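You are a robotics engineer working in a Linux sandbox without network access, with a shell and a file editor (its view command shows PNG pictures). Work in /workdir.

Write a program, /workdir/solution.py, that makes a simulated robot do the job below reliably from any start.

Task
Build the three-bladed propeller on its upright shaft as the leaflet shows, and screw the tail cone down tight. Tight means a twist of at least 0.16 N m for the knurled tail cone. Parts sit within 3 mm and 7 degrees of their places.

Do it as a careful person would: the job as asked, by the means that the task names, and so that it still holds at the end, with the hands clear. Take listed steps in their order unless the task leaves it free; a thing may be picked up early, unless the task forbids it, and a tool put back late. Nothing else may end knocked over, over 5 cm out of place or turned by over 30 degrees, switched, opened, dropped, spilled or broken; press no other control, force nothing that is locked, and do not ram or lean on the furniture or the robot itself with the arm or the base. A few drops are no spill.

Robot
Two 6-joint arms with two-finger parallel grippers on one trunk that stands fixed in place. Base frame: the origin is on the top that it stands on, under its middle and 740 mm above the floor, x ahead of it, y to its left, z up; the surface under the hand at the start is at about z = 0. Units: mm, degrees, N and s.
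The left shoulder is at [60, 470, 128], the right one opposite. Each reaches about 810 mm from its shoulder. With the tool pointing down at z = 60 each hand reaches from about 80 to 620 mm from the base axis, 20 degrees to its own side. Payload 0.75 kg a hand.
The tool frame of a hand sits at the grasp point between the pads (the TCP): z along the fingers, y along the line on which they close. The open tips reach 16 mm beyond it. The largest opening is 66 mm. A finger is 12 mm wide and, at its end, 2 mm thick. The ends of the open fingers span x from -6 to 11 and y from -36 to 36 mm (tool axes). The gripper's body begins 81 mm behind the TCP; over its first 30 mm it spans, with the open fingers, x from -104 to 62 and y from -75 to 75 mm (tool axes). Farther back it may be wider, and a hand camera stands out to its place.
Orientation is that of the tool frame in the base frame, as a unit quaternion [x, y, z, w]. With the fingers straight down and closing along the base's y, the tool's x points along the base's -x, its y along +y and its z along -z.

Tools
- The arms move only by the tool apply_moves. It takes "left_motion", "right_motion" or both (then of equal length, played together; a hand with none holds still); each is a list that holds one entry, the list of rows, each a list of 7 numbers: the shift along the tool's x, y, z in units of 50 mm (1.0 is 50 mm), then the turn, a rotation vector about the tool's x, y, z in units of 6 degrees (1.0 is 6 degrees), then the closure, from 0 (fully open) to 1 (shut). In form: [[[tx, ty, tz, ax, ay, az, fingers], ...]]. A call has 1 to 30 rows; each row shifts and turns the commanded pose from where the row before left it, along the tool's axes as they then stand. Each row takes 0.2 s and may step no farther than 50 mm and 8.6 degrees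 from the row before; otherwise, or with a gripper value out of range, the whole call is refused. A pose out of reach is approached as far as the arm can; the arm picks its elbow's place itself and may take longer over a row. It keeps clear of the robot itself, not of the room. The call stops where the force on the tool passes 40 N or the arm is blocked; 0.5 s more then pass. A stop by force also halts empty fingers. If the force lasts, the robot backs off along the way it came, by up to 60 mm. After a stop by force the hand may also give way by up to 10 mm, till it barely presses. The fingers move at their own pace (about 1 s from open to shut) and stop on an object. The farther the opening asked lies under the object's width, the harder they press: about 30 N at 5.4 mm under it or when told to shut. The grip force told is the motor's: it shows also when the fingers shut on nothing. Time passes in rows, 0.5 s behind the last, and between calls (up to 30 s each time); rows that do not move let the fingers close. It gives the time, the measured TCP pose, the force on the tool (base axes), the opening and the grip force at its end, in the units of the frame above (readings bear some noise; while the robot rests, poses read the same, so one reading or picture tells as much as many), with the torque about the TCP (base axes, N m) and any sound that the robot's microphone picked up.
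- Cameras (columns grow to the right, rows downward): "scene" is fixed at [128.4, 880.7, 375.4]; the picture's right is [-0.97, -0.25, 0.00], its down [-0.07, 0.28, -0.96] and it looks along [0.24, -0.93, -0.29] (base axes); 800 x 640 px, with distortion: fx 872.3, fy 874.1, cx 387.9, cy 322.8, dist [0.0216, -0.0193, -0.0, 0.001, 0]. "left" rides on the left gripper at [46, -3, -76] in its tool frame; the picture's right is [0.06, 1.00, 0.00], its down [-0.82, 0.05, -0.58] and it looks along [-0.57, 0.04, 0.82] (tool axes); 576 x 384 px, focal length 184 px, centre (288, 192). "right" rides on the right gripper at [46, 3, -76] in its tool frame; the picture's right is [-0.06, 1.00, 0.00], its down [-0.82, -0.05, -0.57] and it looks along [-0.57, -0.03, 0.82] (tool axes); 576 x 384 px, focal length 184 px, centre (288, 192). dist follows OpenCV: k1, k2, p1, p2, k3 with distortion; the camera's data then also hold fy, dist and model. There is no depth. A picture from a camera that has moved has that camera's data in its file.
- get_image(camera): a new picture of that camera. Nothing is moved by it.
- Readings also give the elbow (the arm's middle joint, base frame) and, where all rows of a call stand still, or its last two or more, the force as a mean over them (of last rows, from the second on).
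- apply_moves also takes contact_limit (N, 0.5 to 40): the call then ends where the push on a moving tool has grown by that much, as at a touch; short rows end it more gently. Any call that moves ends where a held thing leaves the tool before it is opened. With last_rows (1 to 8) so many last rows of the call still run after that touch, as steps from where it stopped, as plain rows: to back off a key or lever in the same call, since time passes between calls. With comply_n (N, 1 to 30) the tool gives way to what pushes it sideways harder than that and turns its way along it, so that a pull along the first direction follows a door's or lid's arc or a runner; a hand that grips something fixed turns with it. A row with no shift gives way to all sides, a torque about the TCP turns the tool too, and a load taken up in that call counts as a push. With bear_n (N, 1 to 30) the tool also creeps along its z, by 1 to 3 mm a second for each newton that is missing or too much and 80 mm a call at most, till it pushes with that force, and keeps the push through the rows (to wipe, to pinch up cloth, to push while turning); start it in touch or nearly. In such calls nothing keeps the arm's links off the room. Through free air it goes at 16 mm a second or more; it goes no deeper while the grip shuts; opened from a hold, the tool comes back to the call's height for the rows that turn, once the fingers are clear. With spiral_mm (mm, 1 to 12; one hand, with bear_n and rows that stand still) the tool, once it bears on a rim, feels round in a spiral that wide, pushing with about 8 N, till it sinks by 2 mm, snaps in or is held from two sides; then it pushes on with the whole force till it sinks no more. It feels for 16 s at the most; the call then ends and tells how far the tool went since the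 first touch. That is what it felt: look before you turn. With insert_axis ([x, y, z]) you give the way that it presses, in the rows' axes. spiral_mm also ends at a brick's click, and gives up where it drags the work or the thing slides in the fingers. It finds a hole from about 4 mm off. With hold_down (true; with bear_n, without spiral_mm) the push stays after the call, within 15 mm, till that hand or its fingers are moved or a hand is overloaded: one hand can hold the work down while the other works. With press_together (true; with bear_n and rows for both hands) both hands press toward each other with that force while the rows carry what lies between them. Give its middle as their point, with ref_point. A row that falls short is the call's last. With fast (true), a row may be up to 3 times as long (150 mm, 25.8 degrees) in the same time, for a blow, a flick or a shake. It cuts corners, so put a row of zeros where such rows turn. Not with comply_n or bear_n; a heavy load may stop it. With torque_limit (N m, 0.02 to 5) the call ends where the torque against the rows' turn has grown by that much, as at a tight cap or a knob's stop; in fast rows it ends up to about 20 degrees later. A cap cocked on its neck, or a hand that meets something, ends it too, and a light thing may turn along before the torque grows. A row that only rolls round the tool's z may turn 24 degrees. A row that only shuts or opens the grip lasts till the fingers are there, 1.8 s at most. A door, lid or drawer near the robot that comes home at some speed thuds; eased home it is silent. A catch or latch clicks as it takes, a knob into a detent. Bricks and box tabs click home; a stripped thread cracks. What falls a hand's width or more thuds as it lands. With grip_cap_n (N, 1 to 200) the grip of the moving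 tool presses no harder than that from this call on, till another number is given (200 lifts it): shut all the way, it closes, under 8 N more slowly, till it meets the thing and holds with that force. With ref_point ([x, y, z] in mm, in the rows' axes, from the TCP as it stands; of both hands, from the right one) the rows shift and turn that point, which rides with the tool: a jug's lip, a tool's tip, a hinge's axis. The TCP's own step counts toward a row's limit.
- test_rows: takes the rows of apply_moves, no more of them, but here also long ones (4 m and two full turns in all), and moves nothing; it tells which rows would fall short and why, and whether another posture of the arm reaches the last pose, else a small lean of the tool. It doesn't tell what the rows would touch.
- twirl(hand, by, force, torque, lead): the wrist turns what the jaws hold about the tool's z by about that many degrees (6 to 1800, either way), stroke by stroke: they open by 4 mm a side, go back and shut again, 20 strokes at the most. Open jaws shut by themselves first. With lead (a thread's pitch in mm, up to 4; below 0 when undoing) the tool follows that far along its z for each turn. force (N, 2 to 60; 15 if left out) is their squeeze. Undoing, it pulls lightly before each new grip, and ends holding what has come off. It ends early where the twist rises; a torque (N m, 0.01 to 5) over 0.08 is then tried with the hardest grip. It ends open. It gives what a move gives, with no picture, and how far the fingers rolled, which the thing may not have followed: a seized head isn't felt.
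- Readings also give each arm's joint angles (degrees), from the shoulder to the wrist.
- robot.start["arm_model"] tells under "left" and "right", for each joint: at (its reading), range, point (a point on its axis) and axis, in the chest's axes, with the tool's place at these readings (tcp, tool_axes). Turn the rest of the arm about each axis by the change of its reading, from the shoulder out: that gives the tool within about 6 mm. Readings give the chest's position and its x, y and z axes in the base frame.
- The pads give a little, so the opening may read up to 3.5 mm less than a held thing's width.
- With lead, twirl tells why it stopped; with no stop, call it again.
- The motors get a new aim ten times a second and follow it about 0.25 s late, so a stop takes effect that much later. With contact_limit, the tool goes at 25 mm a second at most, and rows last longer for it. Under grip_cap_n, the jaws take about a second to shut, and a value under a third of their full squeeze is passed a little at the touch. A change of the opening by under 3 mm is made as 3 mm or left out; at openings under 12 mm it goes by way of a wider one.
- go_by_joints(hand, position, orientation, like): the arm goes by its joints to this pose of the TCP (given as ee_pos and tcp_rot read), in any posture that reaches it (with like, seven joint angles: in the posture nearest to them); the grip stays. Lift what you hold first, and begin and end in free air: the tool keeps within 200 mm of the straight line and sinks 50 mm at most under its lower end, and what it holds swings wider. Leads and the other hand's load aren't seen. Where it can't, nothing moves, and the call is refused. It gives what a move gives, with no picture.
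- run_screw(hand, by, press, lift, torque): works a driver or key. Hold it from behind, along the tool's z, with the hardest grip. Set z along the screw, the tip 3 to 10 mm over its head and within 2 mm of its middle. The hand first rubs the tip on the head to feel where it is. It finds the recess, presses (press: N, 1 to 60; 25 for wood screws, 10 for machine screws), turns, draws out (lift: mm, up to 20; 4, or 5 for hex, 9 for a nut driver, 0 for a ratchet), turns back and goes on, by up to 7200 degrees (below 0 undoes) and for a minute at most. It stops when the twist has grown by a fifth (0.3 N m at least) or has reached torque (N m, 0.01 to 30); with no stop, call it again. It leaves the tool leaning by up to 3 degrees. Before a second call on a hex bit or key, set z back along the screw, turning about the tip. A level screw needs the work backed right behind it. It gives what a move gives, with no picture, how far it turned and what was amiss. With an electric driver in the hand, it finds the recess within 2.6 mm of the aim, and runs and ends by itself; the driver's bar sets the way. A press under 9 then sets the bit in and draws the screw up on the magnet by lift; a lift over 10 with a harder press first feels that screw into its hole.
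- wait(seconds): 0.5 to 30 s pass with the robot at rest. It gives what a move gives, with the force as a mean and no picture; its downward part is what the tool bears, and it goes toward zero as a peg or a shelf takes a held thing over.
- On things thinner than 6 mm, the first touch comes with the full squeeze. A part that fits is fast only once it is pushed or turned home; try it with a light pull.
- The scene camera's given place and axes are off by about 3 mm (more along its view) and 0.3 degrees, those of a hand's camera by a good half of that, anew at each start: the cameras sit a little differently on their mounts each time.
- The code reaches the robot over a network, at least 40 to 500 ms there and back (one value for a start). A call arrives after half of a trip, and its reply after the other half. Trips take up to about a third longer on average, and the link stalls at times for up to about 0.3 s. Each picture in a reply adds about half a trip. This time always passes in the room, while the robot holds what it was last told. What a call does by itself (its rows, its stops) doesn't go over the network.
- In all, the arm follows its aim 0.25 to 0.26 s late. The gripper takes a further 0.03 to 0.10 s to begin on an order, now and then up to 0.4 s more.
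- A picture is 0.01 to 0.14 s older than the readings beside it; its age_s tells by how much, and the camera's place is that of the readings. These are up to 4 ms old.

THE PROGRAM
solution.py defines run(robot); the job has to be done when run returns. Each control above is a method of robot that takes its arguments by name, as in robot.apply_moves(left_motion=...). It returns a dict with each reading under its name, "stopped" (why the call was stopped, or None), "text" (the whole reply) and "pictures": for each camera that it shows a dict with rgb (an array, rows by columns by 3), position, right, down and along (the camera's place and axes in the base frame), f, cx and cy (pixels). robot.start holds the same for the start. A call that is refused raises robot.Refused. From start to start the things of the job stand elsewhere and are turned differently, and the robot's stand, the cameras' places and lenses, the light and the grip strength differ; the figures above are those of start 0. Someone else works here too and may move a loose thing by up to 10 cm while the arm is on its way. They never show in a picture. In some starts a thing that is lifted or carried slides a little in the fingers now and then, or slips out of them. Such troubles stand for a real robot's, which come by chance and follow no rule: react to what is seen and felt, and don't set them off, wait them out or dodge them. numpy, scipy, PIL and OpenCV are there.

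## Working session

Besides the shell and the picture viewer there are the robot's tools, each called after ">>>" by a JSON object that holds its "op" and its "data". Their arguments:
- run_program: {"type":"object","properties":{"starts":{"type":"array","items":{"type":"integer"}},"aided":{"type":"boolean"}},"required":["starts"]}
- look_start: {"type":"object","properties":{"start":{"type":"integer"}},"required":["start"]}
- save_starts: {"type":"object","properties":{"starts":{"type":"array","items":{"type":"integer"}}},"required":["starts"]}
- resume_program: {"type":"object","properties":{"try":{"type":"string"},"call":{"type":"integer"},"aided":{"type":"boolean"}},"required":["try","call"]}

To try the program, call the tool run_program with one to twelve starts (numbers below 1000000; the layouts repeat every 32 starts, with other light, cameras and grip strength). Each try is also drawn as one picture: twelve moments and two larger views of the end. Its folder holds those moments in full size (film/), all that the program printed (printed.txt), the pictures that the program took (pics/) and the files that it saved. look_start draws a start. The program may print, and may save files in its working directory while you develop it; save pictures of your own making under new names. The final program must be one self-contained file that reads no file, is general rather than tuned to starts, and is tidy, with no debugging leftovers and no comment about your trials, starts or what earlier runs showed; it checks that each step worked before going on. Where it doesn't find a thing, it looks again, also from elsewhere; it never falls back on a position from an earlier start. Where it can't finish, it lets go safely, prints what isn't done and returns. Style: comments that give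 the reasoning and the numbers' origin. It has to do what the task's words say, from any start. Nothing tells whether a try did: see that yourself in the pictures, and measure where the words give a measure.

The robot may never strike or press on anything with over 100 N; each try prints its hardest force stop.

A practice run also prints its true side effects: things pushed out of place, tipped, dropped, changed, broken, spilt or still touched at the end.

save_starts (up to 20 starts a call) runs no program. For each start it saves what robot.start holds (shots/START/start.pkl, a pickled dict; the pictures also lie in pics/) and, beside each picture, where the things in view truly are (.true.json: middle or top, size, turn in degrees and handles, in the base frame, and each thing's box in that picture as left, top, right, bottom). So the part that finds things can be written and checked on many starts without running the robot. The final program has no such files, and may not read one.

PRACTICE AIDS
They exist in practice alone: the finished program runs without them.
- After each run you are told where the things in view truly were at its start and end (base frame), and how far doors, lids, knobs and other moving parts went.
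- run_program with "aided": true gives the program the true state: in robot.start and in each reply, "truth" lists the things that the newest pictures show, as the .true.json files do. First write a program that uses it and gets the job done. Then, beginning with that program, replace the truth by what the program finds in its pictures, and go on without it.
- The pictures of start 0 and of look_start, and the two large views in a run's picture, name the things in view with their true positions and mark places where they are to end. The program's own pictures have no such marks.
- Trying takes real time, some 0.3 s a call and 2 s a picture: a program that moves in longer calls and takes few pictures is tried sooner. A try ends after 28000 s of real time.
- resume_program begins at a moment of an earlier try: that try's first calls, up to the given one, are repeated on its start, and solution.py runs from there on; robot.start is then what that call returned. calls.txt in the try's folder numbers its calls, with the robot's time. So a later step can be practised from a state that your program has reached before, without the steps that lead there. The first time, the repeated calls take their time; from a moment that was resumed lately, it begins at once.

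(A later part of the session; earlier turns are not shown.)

```bash
cd /workdir && cat src/c_arm.py src/d_bench.py
```

```text
# ---------------------------------------------------------------------------- the arms

# Link lengths and limits follow robot.start['arm_model']. The six joints are waist,
# shoulder, elbow, forearm roll, wrist pitch and wrist roll.
SHOULDERS = {'left': (60, 470, 128), 'right': (60, -470, 128)}
UPPER_ARM, FOREARM, HAND = (59.54, 0, 300.03), 300, 199.75
JOINT_AXES = (2, 1, 1, 2, 1, 2)
LEVERS = ((0, 0, 0), UPPER_ARM, (0, 0, FOREARM), (0, 0, 0), (0, 0, 0), (0, 0, HAND))
DOWN = turn(1, 180)  # fingers down, closing along y
# Friction keeps a moving joint this far behind its aim. The shoulder, which bears the
# most, lags three times as much when it lifts (negative way) as when it lowers.
LAG_FORWARD = np.array([.1, .4, .3, .25, .2, .15])
LAG_BACKWARD = np.array([.1, 1.4, .3, .25, .2, .15])
WIDEST = 33  # half the largest opening
TIP, TIP_MIDDLE = 16, 3.5  # the fingertips' z, and the x of their middle


def links(side, joints):
    """The frame of each joint and, last, of the tool."""
    frames, T = [], shift(*SHOULDERS[side])
    for axis, angle, lever in zip(JOINT_AXES, np.moveaxis(joints, -1, 0), LEVERS):
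        frames.append(T @ turn(axis, angle))
        T = frames[-1] @ shift(*lever)
    return np.array([*frames, T])


def tool_pose(side, joints):
    return links(side, joints)[-1]


def joints_for(side, T):
    """Elbow-up joint angles for a tool pose; the elbow is straight if it is out of reach."""
    x, y, z = np.moveaxis(T[..., :3, 3] - HAND * T[..., :3, 2] - SHOULDERS[side], -1, 0)
    upper, kink = np.hypot(*UPPER_ARM[::2]), np.arctan2(*UPPER_ARM[::2])
    waist, radius = np.arctan2(y, x) / DEG, np.hypot(x, y)
    cosine = (radius ** 2 + z ** 2 - upper ** 2 - FOREARM ** 2) / (2 * upper * FOREARM)
    bend = np.arccos(np.clip(cosine, -1, 1))
    lean = np.arctan2(radius, z) - np.arctan2(FOREARM * np.sin(bend),
                                              upper + FOREARM * np.cos(bend))
    W = turn(1, -(lean + bend) / DEG) @ turn(2, -waist) @ T
    return np.stack([waist * DEG, lean - kink, bend + kink,
                     np.arctan2(W[..., 1, 2], W[..., 0, 2]),
                     np.arccos(np.clip(W[..., 2, 2], -1, 1)),
                     np.arctan2(W[..., 2, 1], -W[..., 2, 0])], -1) / DEG


def joint_motions(side, joints, point=(0, 0, 0)):
    """The step of a tool point for a degree of each joint (columns), and the torque
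    (N m) that the arm's weight puts on each joint, with guessed masses."""
    frames = links(side, joints)
    pivots = frames[:6, ..., :3, 3]
    axes = np.array([frames[i, ..., :3, axis] for i, axis in enumerate(JOINT_AXES)])
    levers = (frames[-1] @ (*point, 1))[..., :3] - pivots
    motions = np.concatenate([np.cross(axes, levers) * DEG, axes], -1)
    torques = np.zeros(pivots.shape[:-1])
    for newtons, centre, last in ((8, pivots[1:3].mean(0), 1), (9, pivots[2:4].mean(0), 2),
                                  (10, (frames[-1] @ (-15, 0, -120, 1))[..., :3], 5)):
        moments = np.cross(centre - pivots, (0, 0, -newtons / 1000))
        torques[:last + 1] += (moments * axes).sum(-1)[:last + 1]
    return np.moveaxis(motions, 0, -1), np.moveaxis(torques, 0, -1)


def finger_solids(half):
    """The tapering end and the broad base of the finger on the +y side."""
    return [np.vstack([box((-1.5, 8.45), (half, half + 1.6), (TIP,)),
                       box((-18, 18), (half + 4.6, half + 21.6), (-30,))]),
            np.vstack([box((-20, 20), (half + 3.5, half + 23), (-30,)),
                       box((-29, 32), (half + 4, half + 27), (-48, -62))])]


def both(solids):
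    return [solid * (1, side, 1) for solid in solids for side in (1, -1)]


# Rail, hand camera, the housing opposite it and the wrist, each 4 mm larger than life.
BODY = [box((-29, 29), (-79, 79), (-109, -77)), box((0, 68), (-22, 22), (-109, -68)),
        box((-126, 0), (-30, 30), (-154, -94)), box((-49, 49), (-49, 49), (-240, -109))]


class Drift:
    """Learns how far an arm's true pose lies from the one it reads.

    A Gaussian process over the joints: a shift of the base, an offset and a sag under
    weight in each joint, and a small smooth rest. The spreads are those met in pictures.
    """
    PARAMETERS = spread(6, 6, 1.5, 1, 1, 1, 2, 1, 2.5, .01, .15, .2, .5, .4, .3)
    REST = spread(.7, .7, .7, .2, .2, .2)
    PLAY = spread(.3, .3, .3, .1, .1, .1)
    SCALE = np.array([20, 20, 20, 25, 25, 70])

    def __init__(self, side):
        self.side = side
        self.joints, self.features = np.zeros((0, 6)), np.zeros((0, 15))
        self.errors, self.noise, self.inverse = np.zeros(0), np.zeros((0, 0)), np.zeros((0, 0))

    def _features(self, joints):
        motions, torques = joint_motions(self.side, joints)
        base = np.broadcast_to(np.eye(6, 3), motions.shape[:-1] + (3,))
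        return np.concatenate([base, motions, motions * torques[..., None, :]], -1)

    def _near(self, joints):
        return np.exp(-length((joints[..., None, :] - self.joints) / self.SCALE) ** 2 / 2)

    def _kernel(self, joints, features):
        return (features @ self.PARAMETERS @ self.features.T
                + np.kron(self._near(joints), self.REST))

    def error(self, joints):
        """The step from the read pose to the true one."""
        weights = self.inverse @ self.errors
        return (self._features(joints) @ (self.PARAMETERS @ self.features.T @ weights)
                + self._near(joints) @ weights.reshape(-1, 6) @ self.REST)

    def doubt(self, joints):
        """The covariance of that step."""
        features = self._features(joints)
        kernel = self._kernel(joints[None], features)
        return (features @ self.PARAMETERS @ features.T + self.REST + self.PLAY
                - kernel @ self.inverse @ kernel.T)

    def learn(self, joints, error, covariance):
        self.joints = np.vstack([self.joints, joints])
        self.features = np.vstack([self.features, self._features(joints)])
        self.errors = np.r_[self.errors, error]
        self.noise = np.pad(self.noise, (0, 6))
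        self.noise[-6:, -6:] = covariance + self.PLAY
        self.inverse = np.linalg.inv(self._kernel(self.joints, self.features) + self.noise)


class Arm:
    """One arm with its gripper and camera. Poses given to it are true ones."""

    def __init__(self, robot, side):
        self.robot, self.side = robot, side
        self.note(robot.start)
        self.aim = self.read  # rows count from the last commanded pose
        self.closure, self.load = 0., None
        self.given_mount = invert(self.read) @ camera_pose(robot.start['pictures'][side])
        self.mount, self.gain = self.given_mount, np.ones(3)
        self.drift = Drift(side)
        self.trim = np.zeros(6)
        self.play = np.zeros(6)  # what the last picture showed beyond the drift

    def note(self, reply):
        self.read = frame(Rotation.from_quat(reply[self.side + '_tcp_rot']).as_matrix(),
                          reply[self.side + '_ee_pos'])
        self.half = reply[self.side + '_grip_width'] / 2
        self.twist = self.read[:3, 2] @ reply[self.side + '_torque']

    @property
    def joints(self):
        return joints_for(self.side, self.read)

    @property
    def pose(self):
        return nudge(self.read, self.drift.error(self.joints) + self.play)

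    def joints_at(self, pose):
        """The joint readings at which the tool truly has this pose."""
        joints = joints_for(self.side, pose)
        for _ in range(2):
            joints = joints_for(self.side, nudge(pose, -self.drift.error(joints) - self.play))
        return joints

    def play_rows(self, rows, **limits):
        """Plays shifts and turns in tool axes; returns why the call stopped, if it did."""
        rows = [[float(v) for v in (*row[:3] / 50, *row[3:] / 6, self.closure)] for row in rows]
        try:
            reply = self.robot.apply_moves(**{self.side + '_motion': [rows]}, **limits)
        except self.robot.Refused as refusal:
            self.aim = self.read
            raise Trouble(str(refusal)) from refusal
        self.note(reply)
        if reply['stopped']:
            self.aim = self.read
        return reply['stopped']

    def send(self, aims):
        """Plays the aims as rows of at most 50 mm and 8.6 degrees, 30 to a call."""
        rows = []
        for aim in aims:
            start, step = self.aim, gap(self.aim, aim)
            count = int(max(length(step[:3]) / 48, length(step[3:]) / 8.4)) + 1
            for i in range(1, count + 1):
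                row = invert(self.aim) @ nudge(start, step * i / count)
                self.aim = nudge(start, step * i / count)
                rows.append(gap(np.eye(4), row))
        for first in range(0, len(rows), 30):
            stopped = self.play_rows(rows[first:first + 30])
            if stopped:
                raise Trouble(stopped.split(';')[0])

    def drive(self, path, dwell=2, free=True):
        """Follows joint angles, aiming ahead by the lag; at rest it aims at the end,
        toward which the joints go on creeping. free says that nothing holds the hand back."""
        path = np.array(path)
        steps = np.diff(np.vstack([self.joints, path]), axis=0)
        if abs(steps).max() > 90:
            raise Trouble('the wrist is at the end of its range')
        way = np.clip(steps / .2, -1, 1)
        ahead = path + way * np.where(way > 0, LAG_FORWARD, LAG_BACKWARD)
        self.send(tool_pose(self.side, [*ahead, *[ahead[-1]] * dwell, path[-1]] + self.trim))
        short = gap(self.read, self.aim)
        if free and (length(short[:2]) > 8 or abs(short[2]) > 19 or length(short[3:]) > 3):
            # More than friction explains: the robot has cut the rows short to keep clear
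            # of itself, and counts the next ones from where it is.
            self.aim = tool_pose(self.side, self.joints + self.trim)
        elif free:  # the hand's weight pulls each joint a little off its aim
            self.trim = np.clip(self.trim + .5 * (path[-1] - self.joints), -1, 1)

    def line(self, goal, pace=8, free=True):
        """Goes straight to a pose, at pace mm a row."""
        start = self.pose
        step = gap(start, goal)
        count = int(max(length(step[:3]) / pace, length(step[3:]) / 5)) + 1
        shares = np.arange(1, count + 1)[:, None] / count
        self.drive(self.joints_at(nudge(np.array([start] * count), shares * step)), free=free)

    def settle(self, goal, point=(0, 0, TIP), across=.6, height=1.5, rounds=8):
        """Works a tool point onto its place. The big joints slip in steps of 2 mm or so,
        so the light wrist, which turns a third of a degree for a mm, takes up the rest."""
        tolerance = np.array([across, across, height, 1.5, 1.5, .8])
        if (abs(gap(self.pose, goal, point)) > (5, 5, 6, 2.5, 2.5, 10)).any():
            self.line(goal, 5)
        for _ in range(rounds):
            miss = gap(self.pose, goal, point) / tolerance
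            if max(length(miss[:2]), abs(miss[2]), length(miss[3:5]), abs(miss[5])) < 1:
                return True
            motions = joint_motions(self.side, self.joints, point)[0] / tolerance[:, None]
            effort = np.diag([2, 1.5, 1.5, .2, .2, .1])
            change = np.linalg.solve(motions.T @ motions + effort ** 2, motions.T @ miss)
            self.drive([self.joints + change], dwell=3)
        return False

    def sink(self, degrees):
        """Aims the shoulder alone this much lower. The shaft's top is about level with
        the shoulder, so that goes straight down, and no other joint slips meanwhile."""
        aim = joints_for(self.side, self.aim)
        self.send(tool_pose(self.side, aim + np.outer((.5, 1, 1), (0, degrees, 0, 0, 0, 0))))

    def lift(self, height):
        """Goes up by the shoulder alone, which works at any reach."""
        start = self.joints
        by = height / joint_motions(self.side, start)[0][2, 1]
        self.drive(start + np.outer(np.linspace(0, by, int(height / 6) + 2)[1:], np.eye(6)[1]))

    def wiggle(self):
        """Swings the fingertips round a small circle, twice. One degree is 3.5 mm, of
        which friction swallows half."""
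        phase = np.linspace(0, 4 * np.pi, 21)
        swing = np.outer(np.sin(phase), np.eye(6)[3]) + np.outer(np.cos(phase), np.eye(6)[4])
        swing *= np.minimum(1, 2.5 * np.sin(phase / 4))[:, None]
        self.send(tool_pose(self.side, joints_for(self.side, self.aim) + swing))

    def feel_for_hole(self):
        """Presses straight down and lets the robot's own spiral search for the bore."""
        self.play_rows(np.zeros((3, 6)), bear_n=5, spiral_mm=5,
                       insert_axis=(-self.pose[2, :3]).tolist())
        self.aim = self.read

    def roll(self, to, pace=23, **limits):
        """Turns the last joint alone toward this angle, at pace degrees a row, in one call.
        Returns whether it was stopped."""
        by = np.clip(to - joints_for(self.side, self.aim)[5], -30 * pace, 30 * pace)
        count = min(int(abs(by) / pace) + 1, 30)
        self.aim = self.aim @ turn(2, by)
        return bool(self.play_rows(np.tile((0, 0, 0, 0, 0, by / count), (count, 1)), **limits))

    def ease(self):
        """Takes the strain off, so that the hand doesn't spring away when it lets go."""
        self.send([tool_pose(self.side, self.joints + self.trim)])

    def grip(self, half):
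        """Sets half the opening; 0 shuts with the full squeeze."""
        closure = float(np.clip(1 - half / WIDEST, 0, 1))
        if closure != self.closure:
            self.closure = closure
            self.send([self.aim] * 3)

    def picture(self):
        """A new picture; it also tells where the joints have crept to meanwhile."""
        picture = self.robot.get_image(camera=self.side)['pictures'][self.side]
        self.read = camera_pose(picture) @ invert(self.given_mount)
        return picture

    def calibrate(self, pictures):
        """Finds the camera's true place, which is up to 2 mm off, from the open fingers,
        and a first colour balance from their nearly neutral black."""
        corners = np.concatenate([p['rgb'][335:380, columns].reshape(-1, 3) for p in pictures
                                  for columns in (slice(10, 60), slice(-60, -10))])
        black = np.median(corners, 0) + 1.
        self.gain = black[1] / black * np.exp([.02, 0, -.08])
        fingers = Shape(both(finger_solids(self.half)[:1]), step=1,
                        keep=lambda p: p[:, 2] > -24)
        targets = [Target(View(p, self.given_mount, self.gain), fingers, np.eye(4),
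                          ('black', 'not black')) for p in pictures]
        about = self.given_mount[:3, 3]
        step, _, _ = fit(targets, about, spread(2, 2, 2, .11, .11, .11),
                         (5, 4, 2.5, 1.5, 1, .7, .7))
        self.mount = invert(nudge(np.eye(4), step, about)) @ self.given_mount

    def view(self, picture):
        """The picture at the pose that the drift predicts, with the fingers masked."""
        read = camera_pose(picture) @ invert(self.given_mount)
        joints = joints_for(self.side, read)
        tool = nudge(read, self.drift.error(joints))
        view = View(picture, tool @ self.mount, self.gain)
        view.read, view.joints = read, joints
        view.cover(both(finger_solids(self.half)), tool)
        return view

    def locate(self, view, landmarks):
        """Corrects the view's pose by the landmarks in it, and learns from that."""
        covariance = self.drift.doubt(view.joints)
        tool = nudge(view.read, self.drift.error(view.joints))
        view.pose = tool @ self.mount
        doubt = np.sqrt(np.trace(covariance[:3, :3])) + 3 * np.sqrt(np.trace(covariance[3:, 3:]))
        blurs = [b for b in (12, 9, 6, 4) if b < doubt] + [2.5, 1.5, 1, .7]
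        step = np.zeros(6)
        if len(blurs) > 4:  # only the big two-coloured outlines are safe from far off
            step = fit(landmarks[:2], tool[:3, 3], covariance, blurs[:-2])[0]
        prior = covariance + spread(.4, .4, .4, .1, .1, .1)
        rough = nudge(np.eye(4), step, tool[:3, 3])
        moved = [Target(view, t.shape, rough @ t.pose, t.sides,
                        [(shape, rough @ pose) for shape, pose in t.blockers])
                 for t in landmarks]
        step, share, information = fit(moved, tool[:3, 3], prior, blurs[-4:])
        self.play = np.zeros(6)
        if share < .4:
            return False
        true = invert(nudge(rough, step, tool[:3, 3])) @ tool
        view.pose = true @ self.mount
        noise = np.linalg.inv(information + spread(*[1 / 30] * 3, *[1 / 10] * 3))
        self.drift.learn(view.joints, gap(view.read, true), noise)
        self.play = gap(view.read, true) - self.drift.error(view.joints)
        return True


# ---------------------------------------------------------------------- the work place

class Part:
    def __init__(self, kind, pose, score=0.):
        self.kind, self.pose, self.score = kind, pose, score
        self.fitted = False  # on the shaft or a dowel
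        self.home = False  # seen to sit there as it should
        self.in_hand = None  # its pose in the tool's axes while it is held
        self.anchor = None  # the same, as it was when taken or after its last slide
        self.mishaps = []  # the arm, grip and extra cost of each try that failed

    @property
    def shape(self):
        return SHAPES[self.kind]

    @property
    def middle(self):
        return carry(self.pose, self.shape.middle)


def rim(xs, ys, heights):
    corners = box(xs, ys, (0,))[[0, 1, 3, 2]]
    line = np.vstack([np.linspace(a, b, int(length(b - a) / 4))
                      for a, b in zip(corners, np.roll(corners, 1, 0))])
    return np.vstack([line + (0, 0, z) for z in heights])


BOARD_EDGE = rim(BOARD_X, BOARD_Y, (BOARD_TOP,))
FIXTURE_POINTS = np.vstack([rim(*[(-BLOCK_HALF, BLOCK_HALF)] * 2, (BLOCK_TOP, 25)),
                            STEELWORK.skin(), STANDS.skin(3)])
# The foot of the trunk and the pedestals of the arms, as the scene camera shows them.
ROBOT_POINTS = np.vstack([
    lathe([(60, 10), (60, 30), (60, 50), (50, 70), (45, 90), (40, 110), (30, 140)], 40),
    *(lathe([(105, 10), (105, 25), (70, 45), (70, 70), (70, 100), (70, 130), (70, 170)],
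            40, at[:2]) for at in SHOULDERS.values())])
HAND_PLANES = np.array([np.resize(planes_of(solid), (12, 4))
                        for solid in (*finger_solids(0), *BODY)])
SILL = 592  # the window sill on the right reaches to this far from the board's middle


class Bench:
    """What is known of the table: the board, the leaflet and the parts."""

    def __init__(self):
        # Until they are seen: where they would be most in the way.
        self.board = shift(300, 80)
        self.leaflet = np.array([0, 460.])  # its foot is at x = slope * y + offset
        self.parts = []

    @property
    def stack(self):
        return [part for part in self.parts if part.fitted]

    def ground(self, points, inset=0, stands=False):
        """The height of what is fixed under each point."""
        x, y = np.moveaxis(points[..., :2] - self.board[:2, 3], -1, 0)
        tops = [(BOARD_TOP, np.maximum(abs(x - np.mean(BOARD_X)) - np.ptp(BOARD_X) / 2,
                                       abs(y) - BOARD_Y[1])),
                (BLOCK_TOP, np.maximum(abs(x), abs(y)) - BLOCK_HALF)]
        if stands:
            tops += [(24, np.maximum(abs(x - px) - 11, abs(y - py) - 9)) for px, py in PEGS]
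            tops += [(18, np.hypot(x - RING[0], y - RING[1]) - 18),
                     (20, np.hypot(x - WASHER_POST[0], y - WASHER_POST[1]) - 8)]
        return np.max([top * (outside < -inset) for top, outside in tops], 0)

    def before_leaflet(self, points):
        """The distance of each point in front of the leaflet's face."""
        x, y, z = np.moveaxis(points, -1, 0)
        return (np.polyval(self.leaflet, y) + z * LEAFLET_RUN / LEAFLET_TOP - x) * .89

    def let_down(self, kind, pose):
        """The pose lowered or raised till the part touches what is under it."""
        points = carry(pose, SKINS[kind][::3])
        return shift(z=(self.ground(points, 1.5, True) - points[:, 2]).max()) @ pose

    def obstacles(self, but=(), rims=True):
        """Points on everything that stands up from the flat tops."""
        return np.vstack([carry(self.board, FIXTURE_POINTS), ROBOT_POINTS,
                          *[carry(self.board, BOARD_EDGE)] * rims,
                          *(carry(p.pose, SKINS[p.kind]) for p in self.parts
                            if p not in but and p.in_hand is None)])

    def headroom(self, poses, half):
        """The hand's clearance from the flat tops and the leaflet. A fingertip that
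        grazes a top does no harm on an arm this soft, so that counts 3 mm more."""
        corners = carry(poses, np.vstack([*both(finger_solids(half)), *BODY]))
        return np.minimum(corners[..., 2] - self.ground(corners) + 3,
                          self.before_leaflet(corners) - 2).min(-1)

    @staticmethod
    def elbowroom(pose, half, points):
        """The hand's clearance from these points, up to 30 mm."""
        local = carry(invert(pose), points)
        local[:, 1] = abs(local[:, 1])
        local = local[(local[:, 2] < 46) & (local[:, 1] < 110) & (abs(local[:, 0] + 30) < 130)]
        planes = HAND_PLANES.copy()
        planes[:2, :, 3] -= planes[:2, :, 1] * half
        return (planes[..., :3] @ local.T + planes[..., 3:]).max(1).min(initial=30)

    def room(self, poses, half, points):
        return np.minimum(self.headroom(poses, half),
                          [self.elbowroom(pose, half, points) for pose in poses])

    def strain(self, side, joints):
        """A cost that grows toward the ends of the joints' ranges; infinite beyond them."""
        waist, shoulder, elbow, twist, pitch, roll = np.moveaxis(joints, -1, 0)
        # A nearly straight elbow loses its hold on the reach, a straight wrist on the roll.
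        cost = (ramp(elbow, 45, 24) ** 2 * 6 + ramp(pitch, 108, 122) ** 2 * 4
                + ramp(pitch, 35, 15) ** 2 * 4 + ramp(abs(roll), 150, 169) ** 2 * 4
                + (twist / 70) ** 2)
        valid = ((24 < elbow) & (elbow < 165) & (15 < pitch) & (pitch < 122)
                 & (abs(roll) < 169) & (abs(twist) < 110) & (shoulder < 65))
        # The robot refuses to bring the forearm within some 100 mm of its trunk.
        reach = length((links(side, joints)[3, ..., :3, 3] - SHOULDERS[side])[..., :2])
        way = np.stack([np.cos(waist * DEG), np.sin(waist * DEG)], -1)
        nearest = np.clip(-way @ SHOULDERS[side][:2], 0, reach)
        valid &= length(SHOULDERS[side][:2] + way * nearest[..., None]) > 110
        if side == 'right':  # leaning back swings the upper arm's top out toward the sill
            lean = UPPER_ARM[2] * np.sin(shoulder * DEG) - 25
            corner = SHOULDERS[side][1] + lean * np.sin(waist * DEG) - 40 * np.cos(waist * DEG)
            valid &= corner > self.board[1, 3] - SILL
        return np.where(valid, cost, np.inf)

    def landmarks(self, view):
        """The fixed shapes to be sought in a view; the two plainest come first."""
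        block = [(BLOCK, self.board)]
        return [Target(view, BOARD, self.board, ('wood', 'green'), block),
                Target(view, BLOCK, self.board, ('blue', 'not blue'), [(STEELWORK, self.board)]),
                Target(view, STEELWORK, self.board, ('not blue', 'blue')),
                Target(view, STANDS, self.board, None, block),
                Target(view, BOARD_RIM, self.board, None, block)]

    def find_board(self, views):
        """Places the board by the block, the one blue square of its size on the table."""
        grid = np.stack(np.mgrid[60:560:4, -400:400:4, BLOCK_TOP:BLOCK_TOP + 1], -1)[:, :, 0]
        blue = cv2.blur(mosaic(views, 'blue', grid), (28, 28))
        if blue.max() > .5:
            self.board = shift(*grid[blue > blue.max() - .02].mean(0)[:2])
        return blue.max() > .5

    def find_leaflet(self, views):
        """Fits a line to the foot of the leaflet, where white paper begins."""
        x, y = self.board[:2, 3]
        grid = np.stack(np.mgrid[x + 155:x + 300:2, y - 280:y + 340:10, 0:1], -1)[:, :, 0]
        paper = cv2.blur(mosaic(views, 'steel', grid), (1, 7)) > .5
        foot = grid[paper.argmax(0), np.arange(paper.shape[1])][paper.sum(0) > 12]
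        if len(foot) > 10:
            slopes = np.tan(np.arange(-12, 12.1, .5) * DEG)
            offsets = foot[:, 0] - np.outer(slopes, foot[:, 1])
            middles = np.median(offsets, 1)
            best = np.minimum(abs(offsets - middles[:, None]), 5).sum(1).argmin()
            self.leaflet = np.array([slopes[best], middles[best] - 1])

    def cover_leaflet(self, view):
        """Masks the leaflet, whose drawings have the parts' colours."""
        pixels = np.stack(np.meshgrid(*map(np.arange, view.free.shape[::-1])), -1)
        view.free &= self.before_leaflet(view.on_level(pixels, 0)) > 0


def mosaic(views, colour, grid):
    """A colour's share at each point of a level grid, as a mean over the views."""
    total, weight = 0, 1e-6
    for view in views:
        pixels, depth = view.project(grid), view.depth(grid)
        share = sample(view.free, pixels) * (depth > 50) * (300 / length(grid - view.eye)) ** 4
        total, weight = total + share * sample(view.colour(colour), pixels), weight + share
    return np.float32(total / weight)
```

```bash
cd /workdir && cat src/d_plan.py src/e_job.py
```

```text
# ---------------------------------------------------------------------------- planning

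class Grips:
    """The ways to hold one kind of part, as tool poses in its axes.

    The fingertips reach one of the depths beyond the point at height z on the part's
    axis; the shallower ones hold less well. tilt leans the hand about the closing line,
    slant across it; then the pads hold the part askew. half is half the width held.
    """

    def __init__(self, half, z, depths, spins, tilts, symmetries, slants=(0,), axis=TIP_MIDDLE):
        ways = list(itertools.product(depths, spins, tilts, slants))
        self.half, self.point, self.symmetries = half, (0, 0, z), symmetries
        self.poses = np.array([shift(z=z) @ turn(2, spin) @ turn(1, tilt) @ turn(0, slant) @ DOWN
                               @ shift(-TIP_MIDDLE if tilt else -axis, 0, depth - TIP)
                               for depth, spin, tilt, slant in ways])
        self.costs = np.array([(slant / 9) ** 2 + .8 * (depths[0] - depth)
                               for depth, _, _, slant in ways])


ROUND, THIRDS = turn(2, np.arange(0, 360, 10)), turn(2, (0, 120, 240))
GRIPS = {
    'bearing': Grips(10.9, 18, (7, 3), (0,), range(-110, 111, 10), ROUND),
    'washer': Grips(16, 2, (6.5, 4, 1.5), (0,), range(-40, 41, 10), ROUND),
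    'dowelled half': Grips(26, 7, (4.5,), range(0, 120, 10), range(-30, 31, 10), THIRDS),
    # Deeper fingers would land on the hub beside the root.
    'vane': Grips(8, 3, (4.5,), (0, 180), range(-30, 31, 10), turn(0, (0, 180)), (-14, 0, 14)),
    # The fingers have to come down between the blades.
    'toothed half': Grips(26, 10, (6,), (2, 62), range(-30, 31, 10), THIRDS),
    # The cone is screwed on about the tool's z, so its axis has to lie there.
    'cone': Grips(16, 8.5, (6, 2.5), (0,), range(-110, 111, 10), ROUND, axis=.5),
}
# How parts rest on a flat top when they don't stand.
LYING = {'vane': turn(1, 9) @ turn(0, -16), 'bearing': turn(1, 103), 'cone': turn(1, 106)}
SPARE, NARROW = 6.5, 3  # the gap between an open finger and the part; where room is short
BACK_OFF = 45  # the hand pauses this far before a part, which its camera then sees well
DETOUR = 5  # the cost of setting a part down and taking it anew


def tightness(room):
    """The cost of having only this much room (mm) around the hand. The soft arm gives way
    to what it brushes, so that is left as a last resort."""
    return np.where(room > -2, 6 * ramp(room, 8, 1) ** 2 + 24 * ramp(room, 1, -2), np.inf)


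def opening(bench, kind, pose, points):
    """The cost of getting the fingers round a part between these points, and the gap
    that they should leave on either side of it."""
    options = []
    for spare, cost in ((SPARE, 0), (NARROW, 2)):
        if not options or options[0][0] > cost:
            room = bench.elbowroom(pose, GRIPS[kind].half + spare, points)
            options.append((cost + tightness(room), spare))
    return min(options)


def rate(bench, arm, part, places, grips=None, rise=0, extras=0, seated=False):
    """For each grip, the least cost of holding the part at one of the places, and that
    place. rise is how far the part has to come down to it; without, it is picked there."""
    ways = GRIPS[part.kind]
    grips = ways.poses if grips is None else grips
    poses = places[None] @ grips[:, None]
    lean = angle_between(poses[..., :3, 2], -UP)
    costs = np.where(lean < 62, (lean / 33) ** 2 + extras, np.inf)
    some = poses[np.isfinite(costs)]
    joints = arm.joints_at(some)
    away = arm.joints_at(shift(z=rise) @ some if rise else some @ shift(z=-BACK_OFF))
    strain = np.maximum(bench.strain(arm.side, joints), bench.strain(arm.side, away))
    strain[abs(joints - away).max(-1) > 40] = np.inf  # the wrist would flip on the way
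    winding = abs(joints[:, 5] - arm.joints[5]) / 400  # tips the scales between equals
    costs[np.isfinite(costs)] += (strain + winding
                                  + tightness(bench.headroom(some, ways.half + SPARE)))
    points = bench.obstacles(but=[part, *(bench.stack if seated else ())])
    points = points[length(points - places[0, :3, 3]) < 260]
    best, chosen = np.full(len(grips), np.inf), np.zeros(len(grips), int)
    for i, row in enumerate(costs):
        for j in np.argsort(row):
            if row[j] >= best[i]:
                break
            cost = row[j] + opening(bench, part.kind, poses[i, j], points)[0]
            if cost < best[i]:
                best[i], chosen[i] = cost, j
    return best, places[chosen]


def rate_seats(bench, arm, part, seats, grips=None):
    ways = GRIPS[part.kind]
    places = np.concatenate([seat @ ways.symmetries for seat in seats])
    rise = SHAFT_TOP + 12 - seats[0][2, 3]
    costs, places = rate(bench, arm, part, places, grips, rise, seated=True)
    if part.kind == 'cone':
        grips = ways.poses if grips is None else grips
        costs[angle_between(grips[:, :3, 2], -UP) > 9] = np.inf
    return costs, places


def rate_rest(bench, arm, part, rest, grips=None):
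    """Rates setting the part down at a resting pose. Let go within 25 degrees of
    upright, the cone and the bearing right themselves: they topple only beyond 48."""
    symmetries = GRIPS[part.kind].symmetries
    leans = (0,)
    if part.kind in ('cone', 'bearing') and rest[2, 2] > .99:
        leans = (0, -8, 8, -16, 16, -24, 24)
    places = np.concatenate([shift(z=16 * abs(np.sin(lean * DEG))) @ rest @ symmetries
                             @ turn(1, lean) for lean in leans])
    extras = np.repeat((np.array(leans) / 14) ** 2, len(symmetries))
    return rate(bench, arm, part, places, grips, 40, extras)


def free_spots(bench, part):
    """Two free spots that both arms reach, and one that is handy for each arm. Near the
    block they are best, as the camera finds its landmarks there."""
    grid = np.stack(np.mgrid[110:480:10, -300:301:10, 0:1], -1).reshape(-1, 3).astype(float)
    radius = 50 if part.kind == 'vane' else 32
    under = bench.ground(grid[:, None] + lathe([(radius, 0)], 12))
    room = np.minimum(KDTree(bench.obstacles([part], rims=False)[:, :2]).query(grid[:, :2])[0],
                      bench.before_leaflet(grid) - 60) - radius
    room[(np.ptp(under, axis=1) > 0) | (under[:, 0] > BOARD_TOP) | (room < 4)
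         | (abs(grid[:, 1] - bench.board[1, 3]) > BOARD_Y[1])] = -np.inf
    reaches = [length((grid - at)[:, :2]) for at in SHOULDERS.values()]
    shared = np.maximum(np.max(reaches, 0) - 520, 0)
    remote = np.maximum(length(grid - bench.board[:3, 3]) - 140, 0)
    spots = []
    for stretch in (shared, shared, *(abs(reach - 430) for reach in reaches)):
        worth = np.minimum(room, 35) - stretch / 3 - remote / 4
        if np.isfinite(worth.max()):
            spots.append(grid[worth.argmax()])
            room[length(grid - spots[-1]) < 60] = -np.inf
    if not spots:
        raise Trouble(f'there is no room to set the {part.kind} down')
    return spots


def resting_places(bench, part, attitudes=None):
    """Poses in which the part can be left; by default those in which it lies still."""
    if attitudes is None:
        attitudes = [np.eye(4)] * (part.kind != 'vane')
        if 'half' in part.kind:
            attitudes = turn(2, (0, 30, 60, 90))
        elif part.kind in LYING:
            attitudes += [turn(2, heading) @ LYING[part.kind] for heading in range(0, 360, 30)]
    return [bench.let_down(part.kind, shift(*spot - carry(A, part.shape.middle)) @ A)
            for spot in free_spots(bench, part) for A in attitudes]


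class Plan:
    """An arm takes a part, lying at pose, with a grip."""

    def __init__(self, cost, arm, part, pose, grip):
        self.cost, self.arm, self.part, self.pose, self.grip = cost, arm, part, pose, grip


class Planner:
    """Finds the cheapest way of a part to a seat. Where no one grip does it all, the part
    is handed to the other arm, turned or stood up by way of one or two rests."""

    def __init__(self, bench, arms, part, seats):
        self.bench, self.arms, self.part, self.seats = bench, arms, part, seats
        self.ways = GRIPS[part.kind]
        self.seating = np.array([rate_seats(bench, arm, part, seats)[0] for arm in arms])

    def picking(self, pose):
        """Per arm and grip: the cost of picking the part up, and its pose as gripped."""
        costs, poses = zip(*(rate(self.bench, arm, self.part, pose @ self.ways.symmetries)
                             for arm in self.arms))
        return np.array(costs) + self.ways.costs, poses

    def detours(self):
        """The rests, the cost from each on, and per rest, arm and grip the cost by way of it."""
        rests = resting_places(self.bench, self.part)
        picks = np.array([self.picking(rest)[0] for rest in rests])
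        puts = DETOUR + np.array([[rate_rest(self.bench, arm, self.part, rest)[0]
                                   for arm in self.arms] for rest in rests])
        onward = (picks + self.seating).min((1, 2))
        onward = np.minimum(onward, (picks + (puts + onward[:, None, None]).min(0)).min((1, 2)))
        return rests, onward, puts + onward[:, None, None]

    def pick(self, arms):
        """The best way for one of these arms to take the part from where it lies."""
        first, poses = self.picking(self.part.pose)
        first[[arm not in arms for arm in self.arms]] = np.inf
        for arm, grip, cost in self.part.mishaps:  # a grip like one that failed costs more
            first[self.arms.index(arm)] += cost * np.exp(
                -(angle_between(self.ways.poses[:, :3, 2], grip[:3, 2]) / 15) ** 2)
        totals = first + self.seating
        if totals.min() > DETOUR + 2 and np.isfinite(first.min()):
            totals = np.minimum(totals, first + self.detours[2].min(0))
        which, grip = np.unravel_index(totals.argmin(), totals.shape)
        return Plan(totals.min(), self.arms[which], self.part, poses[which][grip],
                    self.ways.poses[grip])

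    def rest(self, arm):
        """Where the arm should leave the part that it holds; None if it can seat it."""
        grip = invert(self.part.in_hand)[None]
        seating = rate_seats(self.bench, arm, self.part, self.seats, grip)[0][0]
        if seating < DETOUR + 4:
            return None
        rests, onward, _ = self.detours
        costs = DETOUR + np.minimum(onward, 100) + [
            rate_rest(self.bench, arm, self.part, rest, grip)[0][0] for rest in rests]
        if seating <= costs.min() + 3 and np.isfinite(seating):
            return None
        if not np.isfinite(costs.min()):
            raise Trouble(f'no way to set the {self.part.kind} down')
        return rests[costs.argmin()]


# ------------------------------------------------------------------- moving and seeing

# Tool places (x, distance from the middle line, pitch) from which the camera covers the
# table in three strips; it sees little more than 30 degrees fore and aft.
SURVEY = np.array([(420, 270, -10), (420, 80, -10), (330, 70, 0), (250, 60, 20),
                   (290, 220, 28), (360, 270, 5)])
# Added to those in turn while a part stays missing, to look behind things and farther out.
OTHER_SURVEYS = ((0, 0, 0), (20, 70, 8), (-40, 25, 5), (30, 160, 0))
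SURVEY_HEIGHT = 200
PARKED = (444, 402, 230)
STOCK = {'bearing': 1, 'washer': 1, 'dowelled half': 1, 'vane': 3, 'toothed half': 1,
         'cone': 1}  # in the leaflet's order


class Scout:
    """Moves the hands about the table and keeps track of what lies on it."""

    def __init__(self, robot):
        self.bench = Bench()
        self.arms = [Arm(robot, side) for side in SHOULDERS]
        self.disproved = []  # kinds and places at which a close look found nothing

    def travel(self, arm, joints):
        """Goes to these joint angles by the lowest arc that keeps clear of everything."""
        points = self.bench.obstacles()
        start, load, best = arm.joints, arm.load, None
        if load is not None:
            bounds = box(*zip(load.shape.hull.min(0), load.shape.hull.max(0)))
            load_planes = planes_of(carry(load.in_hand, bounds))
        for lift, fold in ((0, 0), (4, 0), (8, 0), (12, 3), (18, 6), (24, 12), (32, 20)):
            t = np.linspace(0, 1, 21)[:, None]
            arc = np.minimum(1, 5 * np.minimum(t, 1 - t)) * (0, -lift, fold, 0, 0, 0)
            path = start + t * (joints - start) + arc
            poses = nudge(tool_pose(arm.side, path), arm.drift.error(path))
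            room = self.bench.room(poses, arm.half, points)
            if load is not None:
                corners = carry(poses @ load.in_hand, load.shape.hull)
                room = np.minimum.reduce([
                    room, (corners[..., 2] - self.bench.ground(corners)).min(1),
                    self.bench.before_leaflet(corners).min(1),
                    [(carry(invert(T), points) @ load_planes[:, :3].T
                      + load_planes[:, 3]).max(1).min() for T in poses]])
            # The arm sags and lags by over a centimetre on its way, less near the ends.
            away = np.minimum(*(length(poses[:, :3, 3] - poses[end, :3, 3]) for end in (0, -1)))
            spare = (room - np.minimum(20, min(room[0], room[-1], 10) - 1 + away / 4)).min()
            if best is None or spare > best[0]:
                best = spare, path, poses
            if spare >= 0:
                break
        _, path, poses = best
        steps = np.array([gap(a, b) for a, b in zip(poses, poses[1:])])
        rows = np.r_[0, np.maximum(length(steps[:, :3]) / 30, length(steps[:, 3:]) / 7).cumsum()]
        at = np.linspace(0, rows[-1], int(rows[-1]) + 2)[1:]
        arm.play = np.zeros(6)
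        arm.drive(np.array([np.interp(at, rows, q) for q in path.T]).T)

    def go(self, arm, pose):
        self.travel(arm, arm.joints_at(pose))

    def park(self, arm):
        x, y, z = PARKED
        place = shift(x, y * np.sign(SHOULDERS[arm.side][1]), z)
        if length(arm.read[:3, 3] - place[:3, 3]) > 30:
            self.travel(arm, joints_for(arm.side, place @ DOWN))

    def make_way(self, arm):
        """Only one hand is over the table at a time."""
        for other in self.arms:
            if other is not arm:
                self.park(other)

    def sweep(self, arm, take, offset):
        """Takes pictures of the arm's half of the table."""
        pictures = []
        self.make_way(arm)
        arm.grip(WIDEST)
        for x, y, pitch in SURVEY + offset:
            place = shift(x, y * np.sign(SHOULDERS[arm.side][1]), SURVEY_HEIGHT)
            self.travel(arm, joints_for(arm.side, place @ DOWN @ turn(1, pitch)))
            pictures.append(take(arm))
        return pictures

    def first_survey(self):
        """Calibrates both cameras and finds the board, the leaflet and the parts."""
        for offset in OTHER_SURVEYS:
            pictures = {arm: self.sweep(arm, Arm.picture, offset) for arm in self.arms}
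            for arm in self.arms:
                arm.calibrate(pictures[arm])
            if self.bench.find_board([arm.view(p) for arm in self.arms for p in pictures[arm]]):
                break
        else:
            raise Trouble('the blue block is not to be seen')
        views = []
        for arm in self.arms:
            self.balance(arm, pictures[arm])
            own = [arm.view(p) for p in pictures[arm]]
            # The views nearest the block go first, while the drift is still unknown.
            for view in sorted(own, key=lambda v: length(v.eye - self.bench.board[:3, 3])):
                arm.locate(view, self.bench.landmarks(view))
            views += own
        self.bench.find_leaflet(views)
        for view in views:
            self.bench.cover_leaflet(view)
        self.take_stock(views)

    def balance(self, arm, pictures):
        """Sets the camera's colour balance by the board's wood."""
        grid = np.stack(np.mgrid[-80:130:6, -250:250:6, BOARD_TOP:BOARD_TOP + 1], -1)
        points = carry(self.bench.board, grid.reshape(-1, 3))
        wood = []
        for view in map(arm.view, pictures):
            pixels = sample(view.raw, view.project(points))[view.shows(points)]
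            wood.append(pixels[pixels.max(1) < 250] + 1.)
        wood = np.concatenate(wood)
        arm.gain = np.exp((.17, 0, -.3) - np.median(np.log(wood / wood[:, 1:2]), 0))

    def survey(self, number):
        """Finds the loose parts anew, from other places for each number."""
        offset = OTHER_SURVEYS[number % len(OTHER_SURVEYS)]
        arms = sorted(self.arms, key=lambda arm: abs(arm.read[1, 3]))  # the nearer one first
        self.take_stock([view for arm in arms for view in self.sweep(arm, self.look, offset)])

    def spots(self, views, colour):
        """Places where several square centimetres have a part's colour, largest first."""
        found = []
        for view in views:
            mask = np.uint8(view.colour(colour) > .5) & view.free
            if colour == 'brass':  # sheen would cut a blade in two
                mask = cv2.morphologyEx(mask, cv2.MORPH_CLOSE, np.ones((9, 9), np.uint8))
            mask = cv2.morphologyEx(mask, cv2.MORPH_OPEN, np.ones((4, 4), np.uint8))
            _, _, stats, centres = cv2.connectedComponentsWithStats(mask)
            for pixels, centre in zip(stats[1:, cv2.CC_STAT_AREA], centres[1:]):
                spot = view.on_level(centre, self.bench.ground(view.on_level(centre, 20)) + 12)
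                area = pixels * (view.depth(spot) / view.focal) ** 2
                on_robot = length((ROBOT_POINTS - spot)[:, :2]).min() < 20 or spot[0] < 50
                if (100 < area < 6000 and length(spot - view.eye) < 420 and not on_robot
                        and self.bench.before_leaflet(spot) > 0):
                    found.append((area, spot))
        spots = []
        for _, spot in sorted(found, key=lambda f: -f[0]):
            if all(length(spot - other) > 25 for other in spots):
                spots.append(spot)
        return spots

    def take_stock(self, views):
        """Tells the loose parts apart and shares the places out among them."""
        before, parts = self.bench.parts, self.bench.stack
        wanted = [k for k in STOCK if sum(p.kind == k for p in parts) < STOCK[k]]
        for view in views:
            view.cover(STEELWORK.solids, self.bench.board)
            for part in parts:
                view.cover(part.shape.solids, part.pose, 3)
        guesses = []
        for colour in dict.fromkeys(COLOURS[kind] for kind in wanted):
            for spot in self.spots(views, colour)[:10]:
                around = spot + box((-25, 0, 25), (-25, 0, 25), (0,))
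                near = sorted((v for v in views if v.shows(around).sum() > 3),
                              key=lambda v: length(spot - v.eye) / v.shows(around).mean() ** 2)
                for kind in wanted:
                    if near and COLOURS[kind] == colour:
                        score, pose = recognise(near[:3], kind, spot, self.bench.let_down)
                        guess = Part(kind, pose, score)
                        guess.score -= .2 * sum(k == kind and length(at - guess.middle) < 25
                                                for k, at in self.disproved)
                        guesses.append(guess)
        for guess in sorted(guesses, key=lambda g: -g.score):
            if (sum(p.kind == guess.kind for p in parts) < STOCK[guess.kind]
                    and guess.score > CONVINCING[guess.kind] - .2
                    and all(length(p.middle - guess.middle) > 26 for p in parts)):
                guess.mishaps = [mishap for p in before for mishap in p.mishaps
                                 if p.kind == guess.kind and length(p.middle - guess.middle) < 25]
                parts.append(guess)
        self.bench.parts = parts

    def look(self, arm):
        """A picture that also corrects the hand's pose."""
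        view = arm.view(arm.picture())
        free, tool = view.free, view.pose @ invert(arm.mount)
        for part in self.bench.parts:
            if part.in_hand is None or part is arm.load:
                view.cover(part.shape.solids,
                           part.pose if part.in_hand is None else tool @ part.in_hand, 3)
        arm.locate(view, self.bench.landmarks(view))
        view.free = free
        self.bench.cover_leaflet(view)
        return view

    def rate_lookouts(self, arm, poses):
        room = self.bench.room(poses, arm.half, self.bench.obstacles())
        return self.bench.strain(arm.side, arm.joints_at(poses)) + tightness(room - 12)

    def look_around(self, arm, pose, count=1):
        """Views from the pose and from count places beside it. Those tell depth, and the
        lower ones look in at 40 degrees, from where the hub's teeth show."""
        offsets = ((75, 0, 5), (0, 100, -5), (0, -100, -5), (0, 70, -40), (0, -70, -40))
        asides = np.array([pose @ shift(*offset) for offset in offsets])
        costs = self.rate_lookouts(arm, asides) + (0, 0, 0, 5, 5)
        views = []
        for place in [asides[i] for i in costs.argsort()[:count] if costs[i] < np.inf] + [pose]:
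            self.go(arm, place)
            views.insert(0, self.look(arm))
        return views

    def look_at(self, point, count):
        """Close views of a point, by the arm that gets there with the most ease."""
        ways = list(itertools.product(range(0, 360, 30), (0, 20, 40), (55, 90, 140)))
        poses = np.array([shift(*point) @ turn(2, heading) @ turn(1, -lean) @ DOWN
                          @ shift(z=-distance) for heading, lean, distance in ways])
        costs = np.array([self.rate_lookouts(arm, poses)
                          + length(arm.joints_at(poses) - arm.joints) / 80
                          + length(arm.pose[:3, 3] - point) / 100 for arm in self.arms])
        costs += [lean / 30 + distance / 25 for _, lean, distance in ways]
        if not np.isfinite(costs.min()):
            raise Trouble('a part lies where no hand gets near it')
        which, way = np.unravel_index(costs.argmin(), costs.shape)
        self.make_way(self.arms[which])
        self.arms[which].grip(WIDEST)
        return self.look_around(self.arms[which], poses[way], count)

    def sight(self, part, views):
        """Measures anew how a loose part lies."""
        kind = part.kind
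        pose, share = refine(views, kind, part.pose, spread(2, 2, 2, 6, 6, 6))
        score, pose = max([(merit(views, kind, pose, share, self.bench.let_down), pose),
                           recognise(views, kind, part.middle, self.bench.let_down)],
                          key=lambda result: result[0])
        if score < CONVINCING[kind]:
            self.disproved.append((kind, part.middle))
            raise Trouble(f'the {kind} is not where it was')
        if kind == 'cone' and angle_between(pose[:3, 2], UP) < 10:
            # From above it barely shows, so it helps to know that it stands flat.
            pose, _ = refine(views, kind, self.bench.let_down(kind, shift(*pose[:3, 3])),
                             spread(2, 2, .3, .3, .3, .1))
        part.pose, part.score = pose, score

    def gauge(self, arm):
        """Measures how the held part sits in the fingers, where it may slide and pivot."""
        part, view = arm.load, self.look(arm)
        if arm.half < GRIPS[part.kind].half - 3:
            raise Trouble(f'the {part.kind} has slipped')
        pose, view.pose = view.pose, arm.mount
        blockers = [(STEELWORK, arm.mount @ invert(pose) @ self.bench.board)]
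        part.in_hand, part.score, part.anchor = find_in_hand(
            view, part.kind, part.anchor, GRIPS[part.kind].point, blockers)
        view.pose = pose
        return view
```

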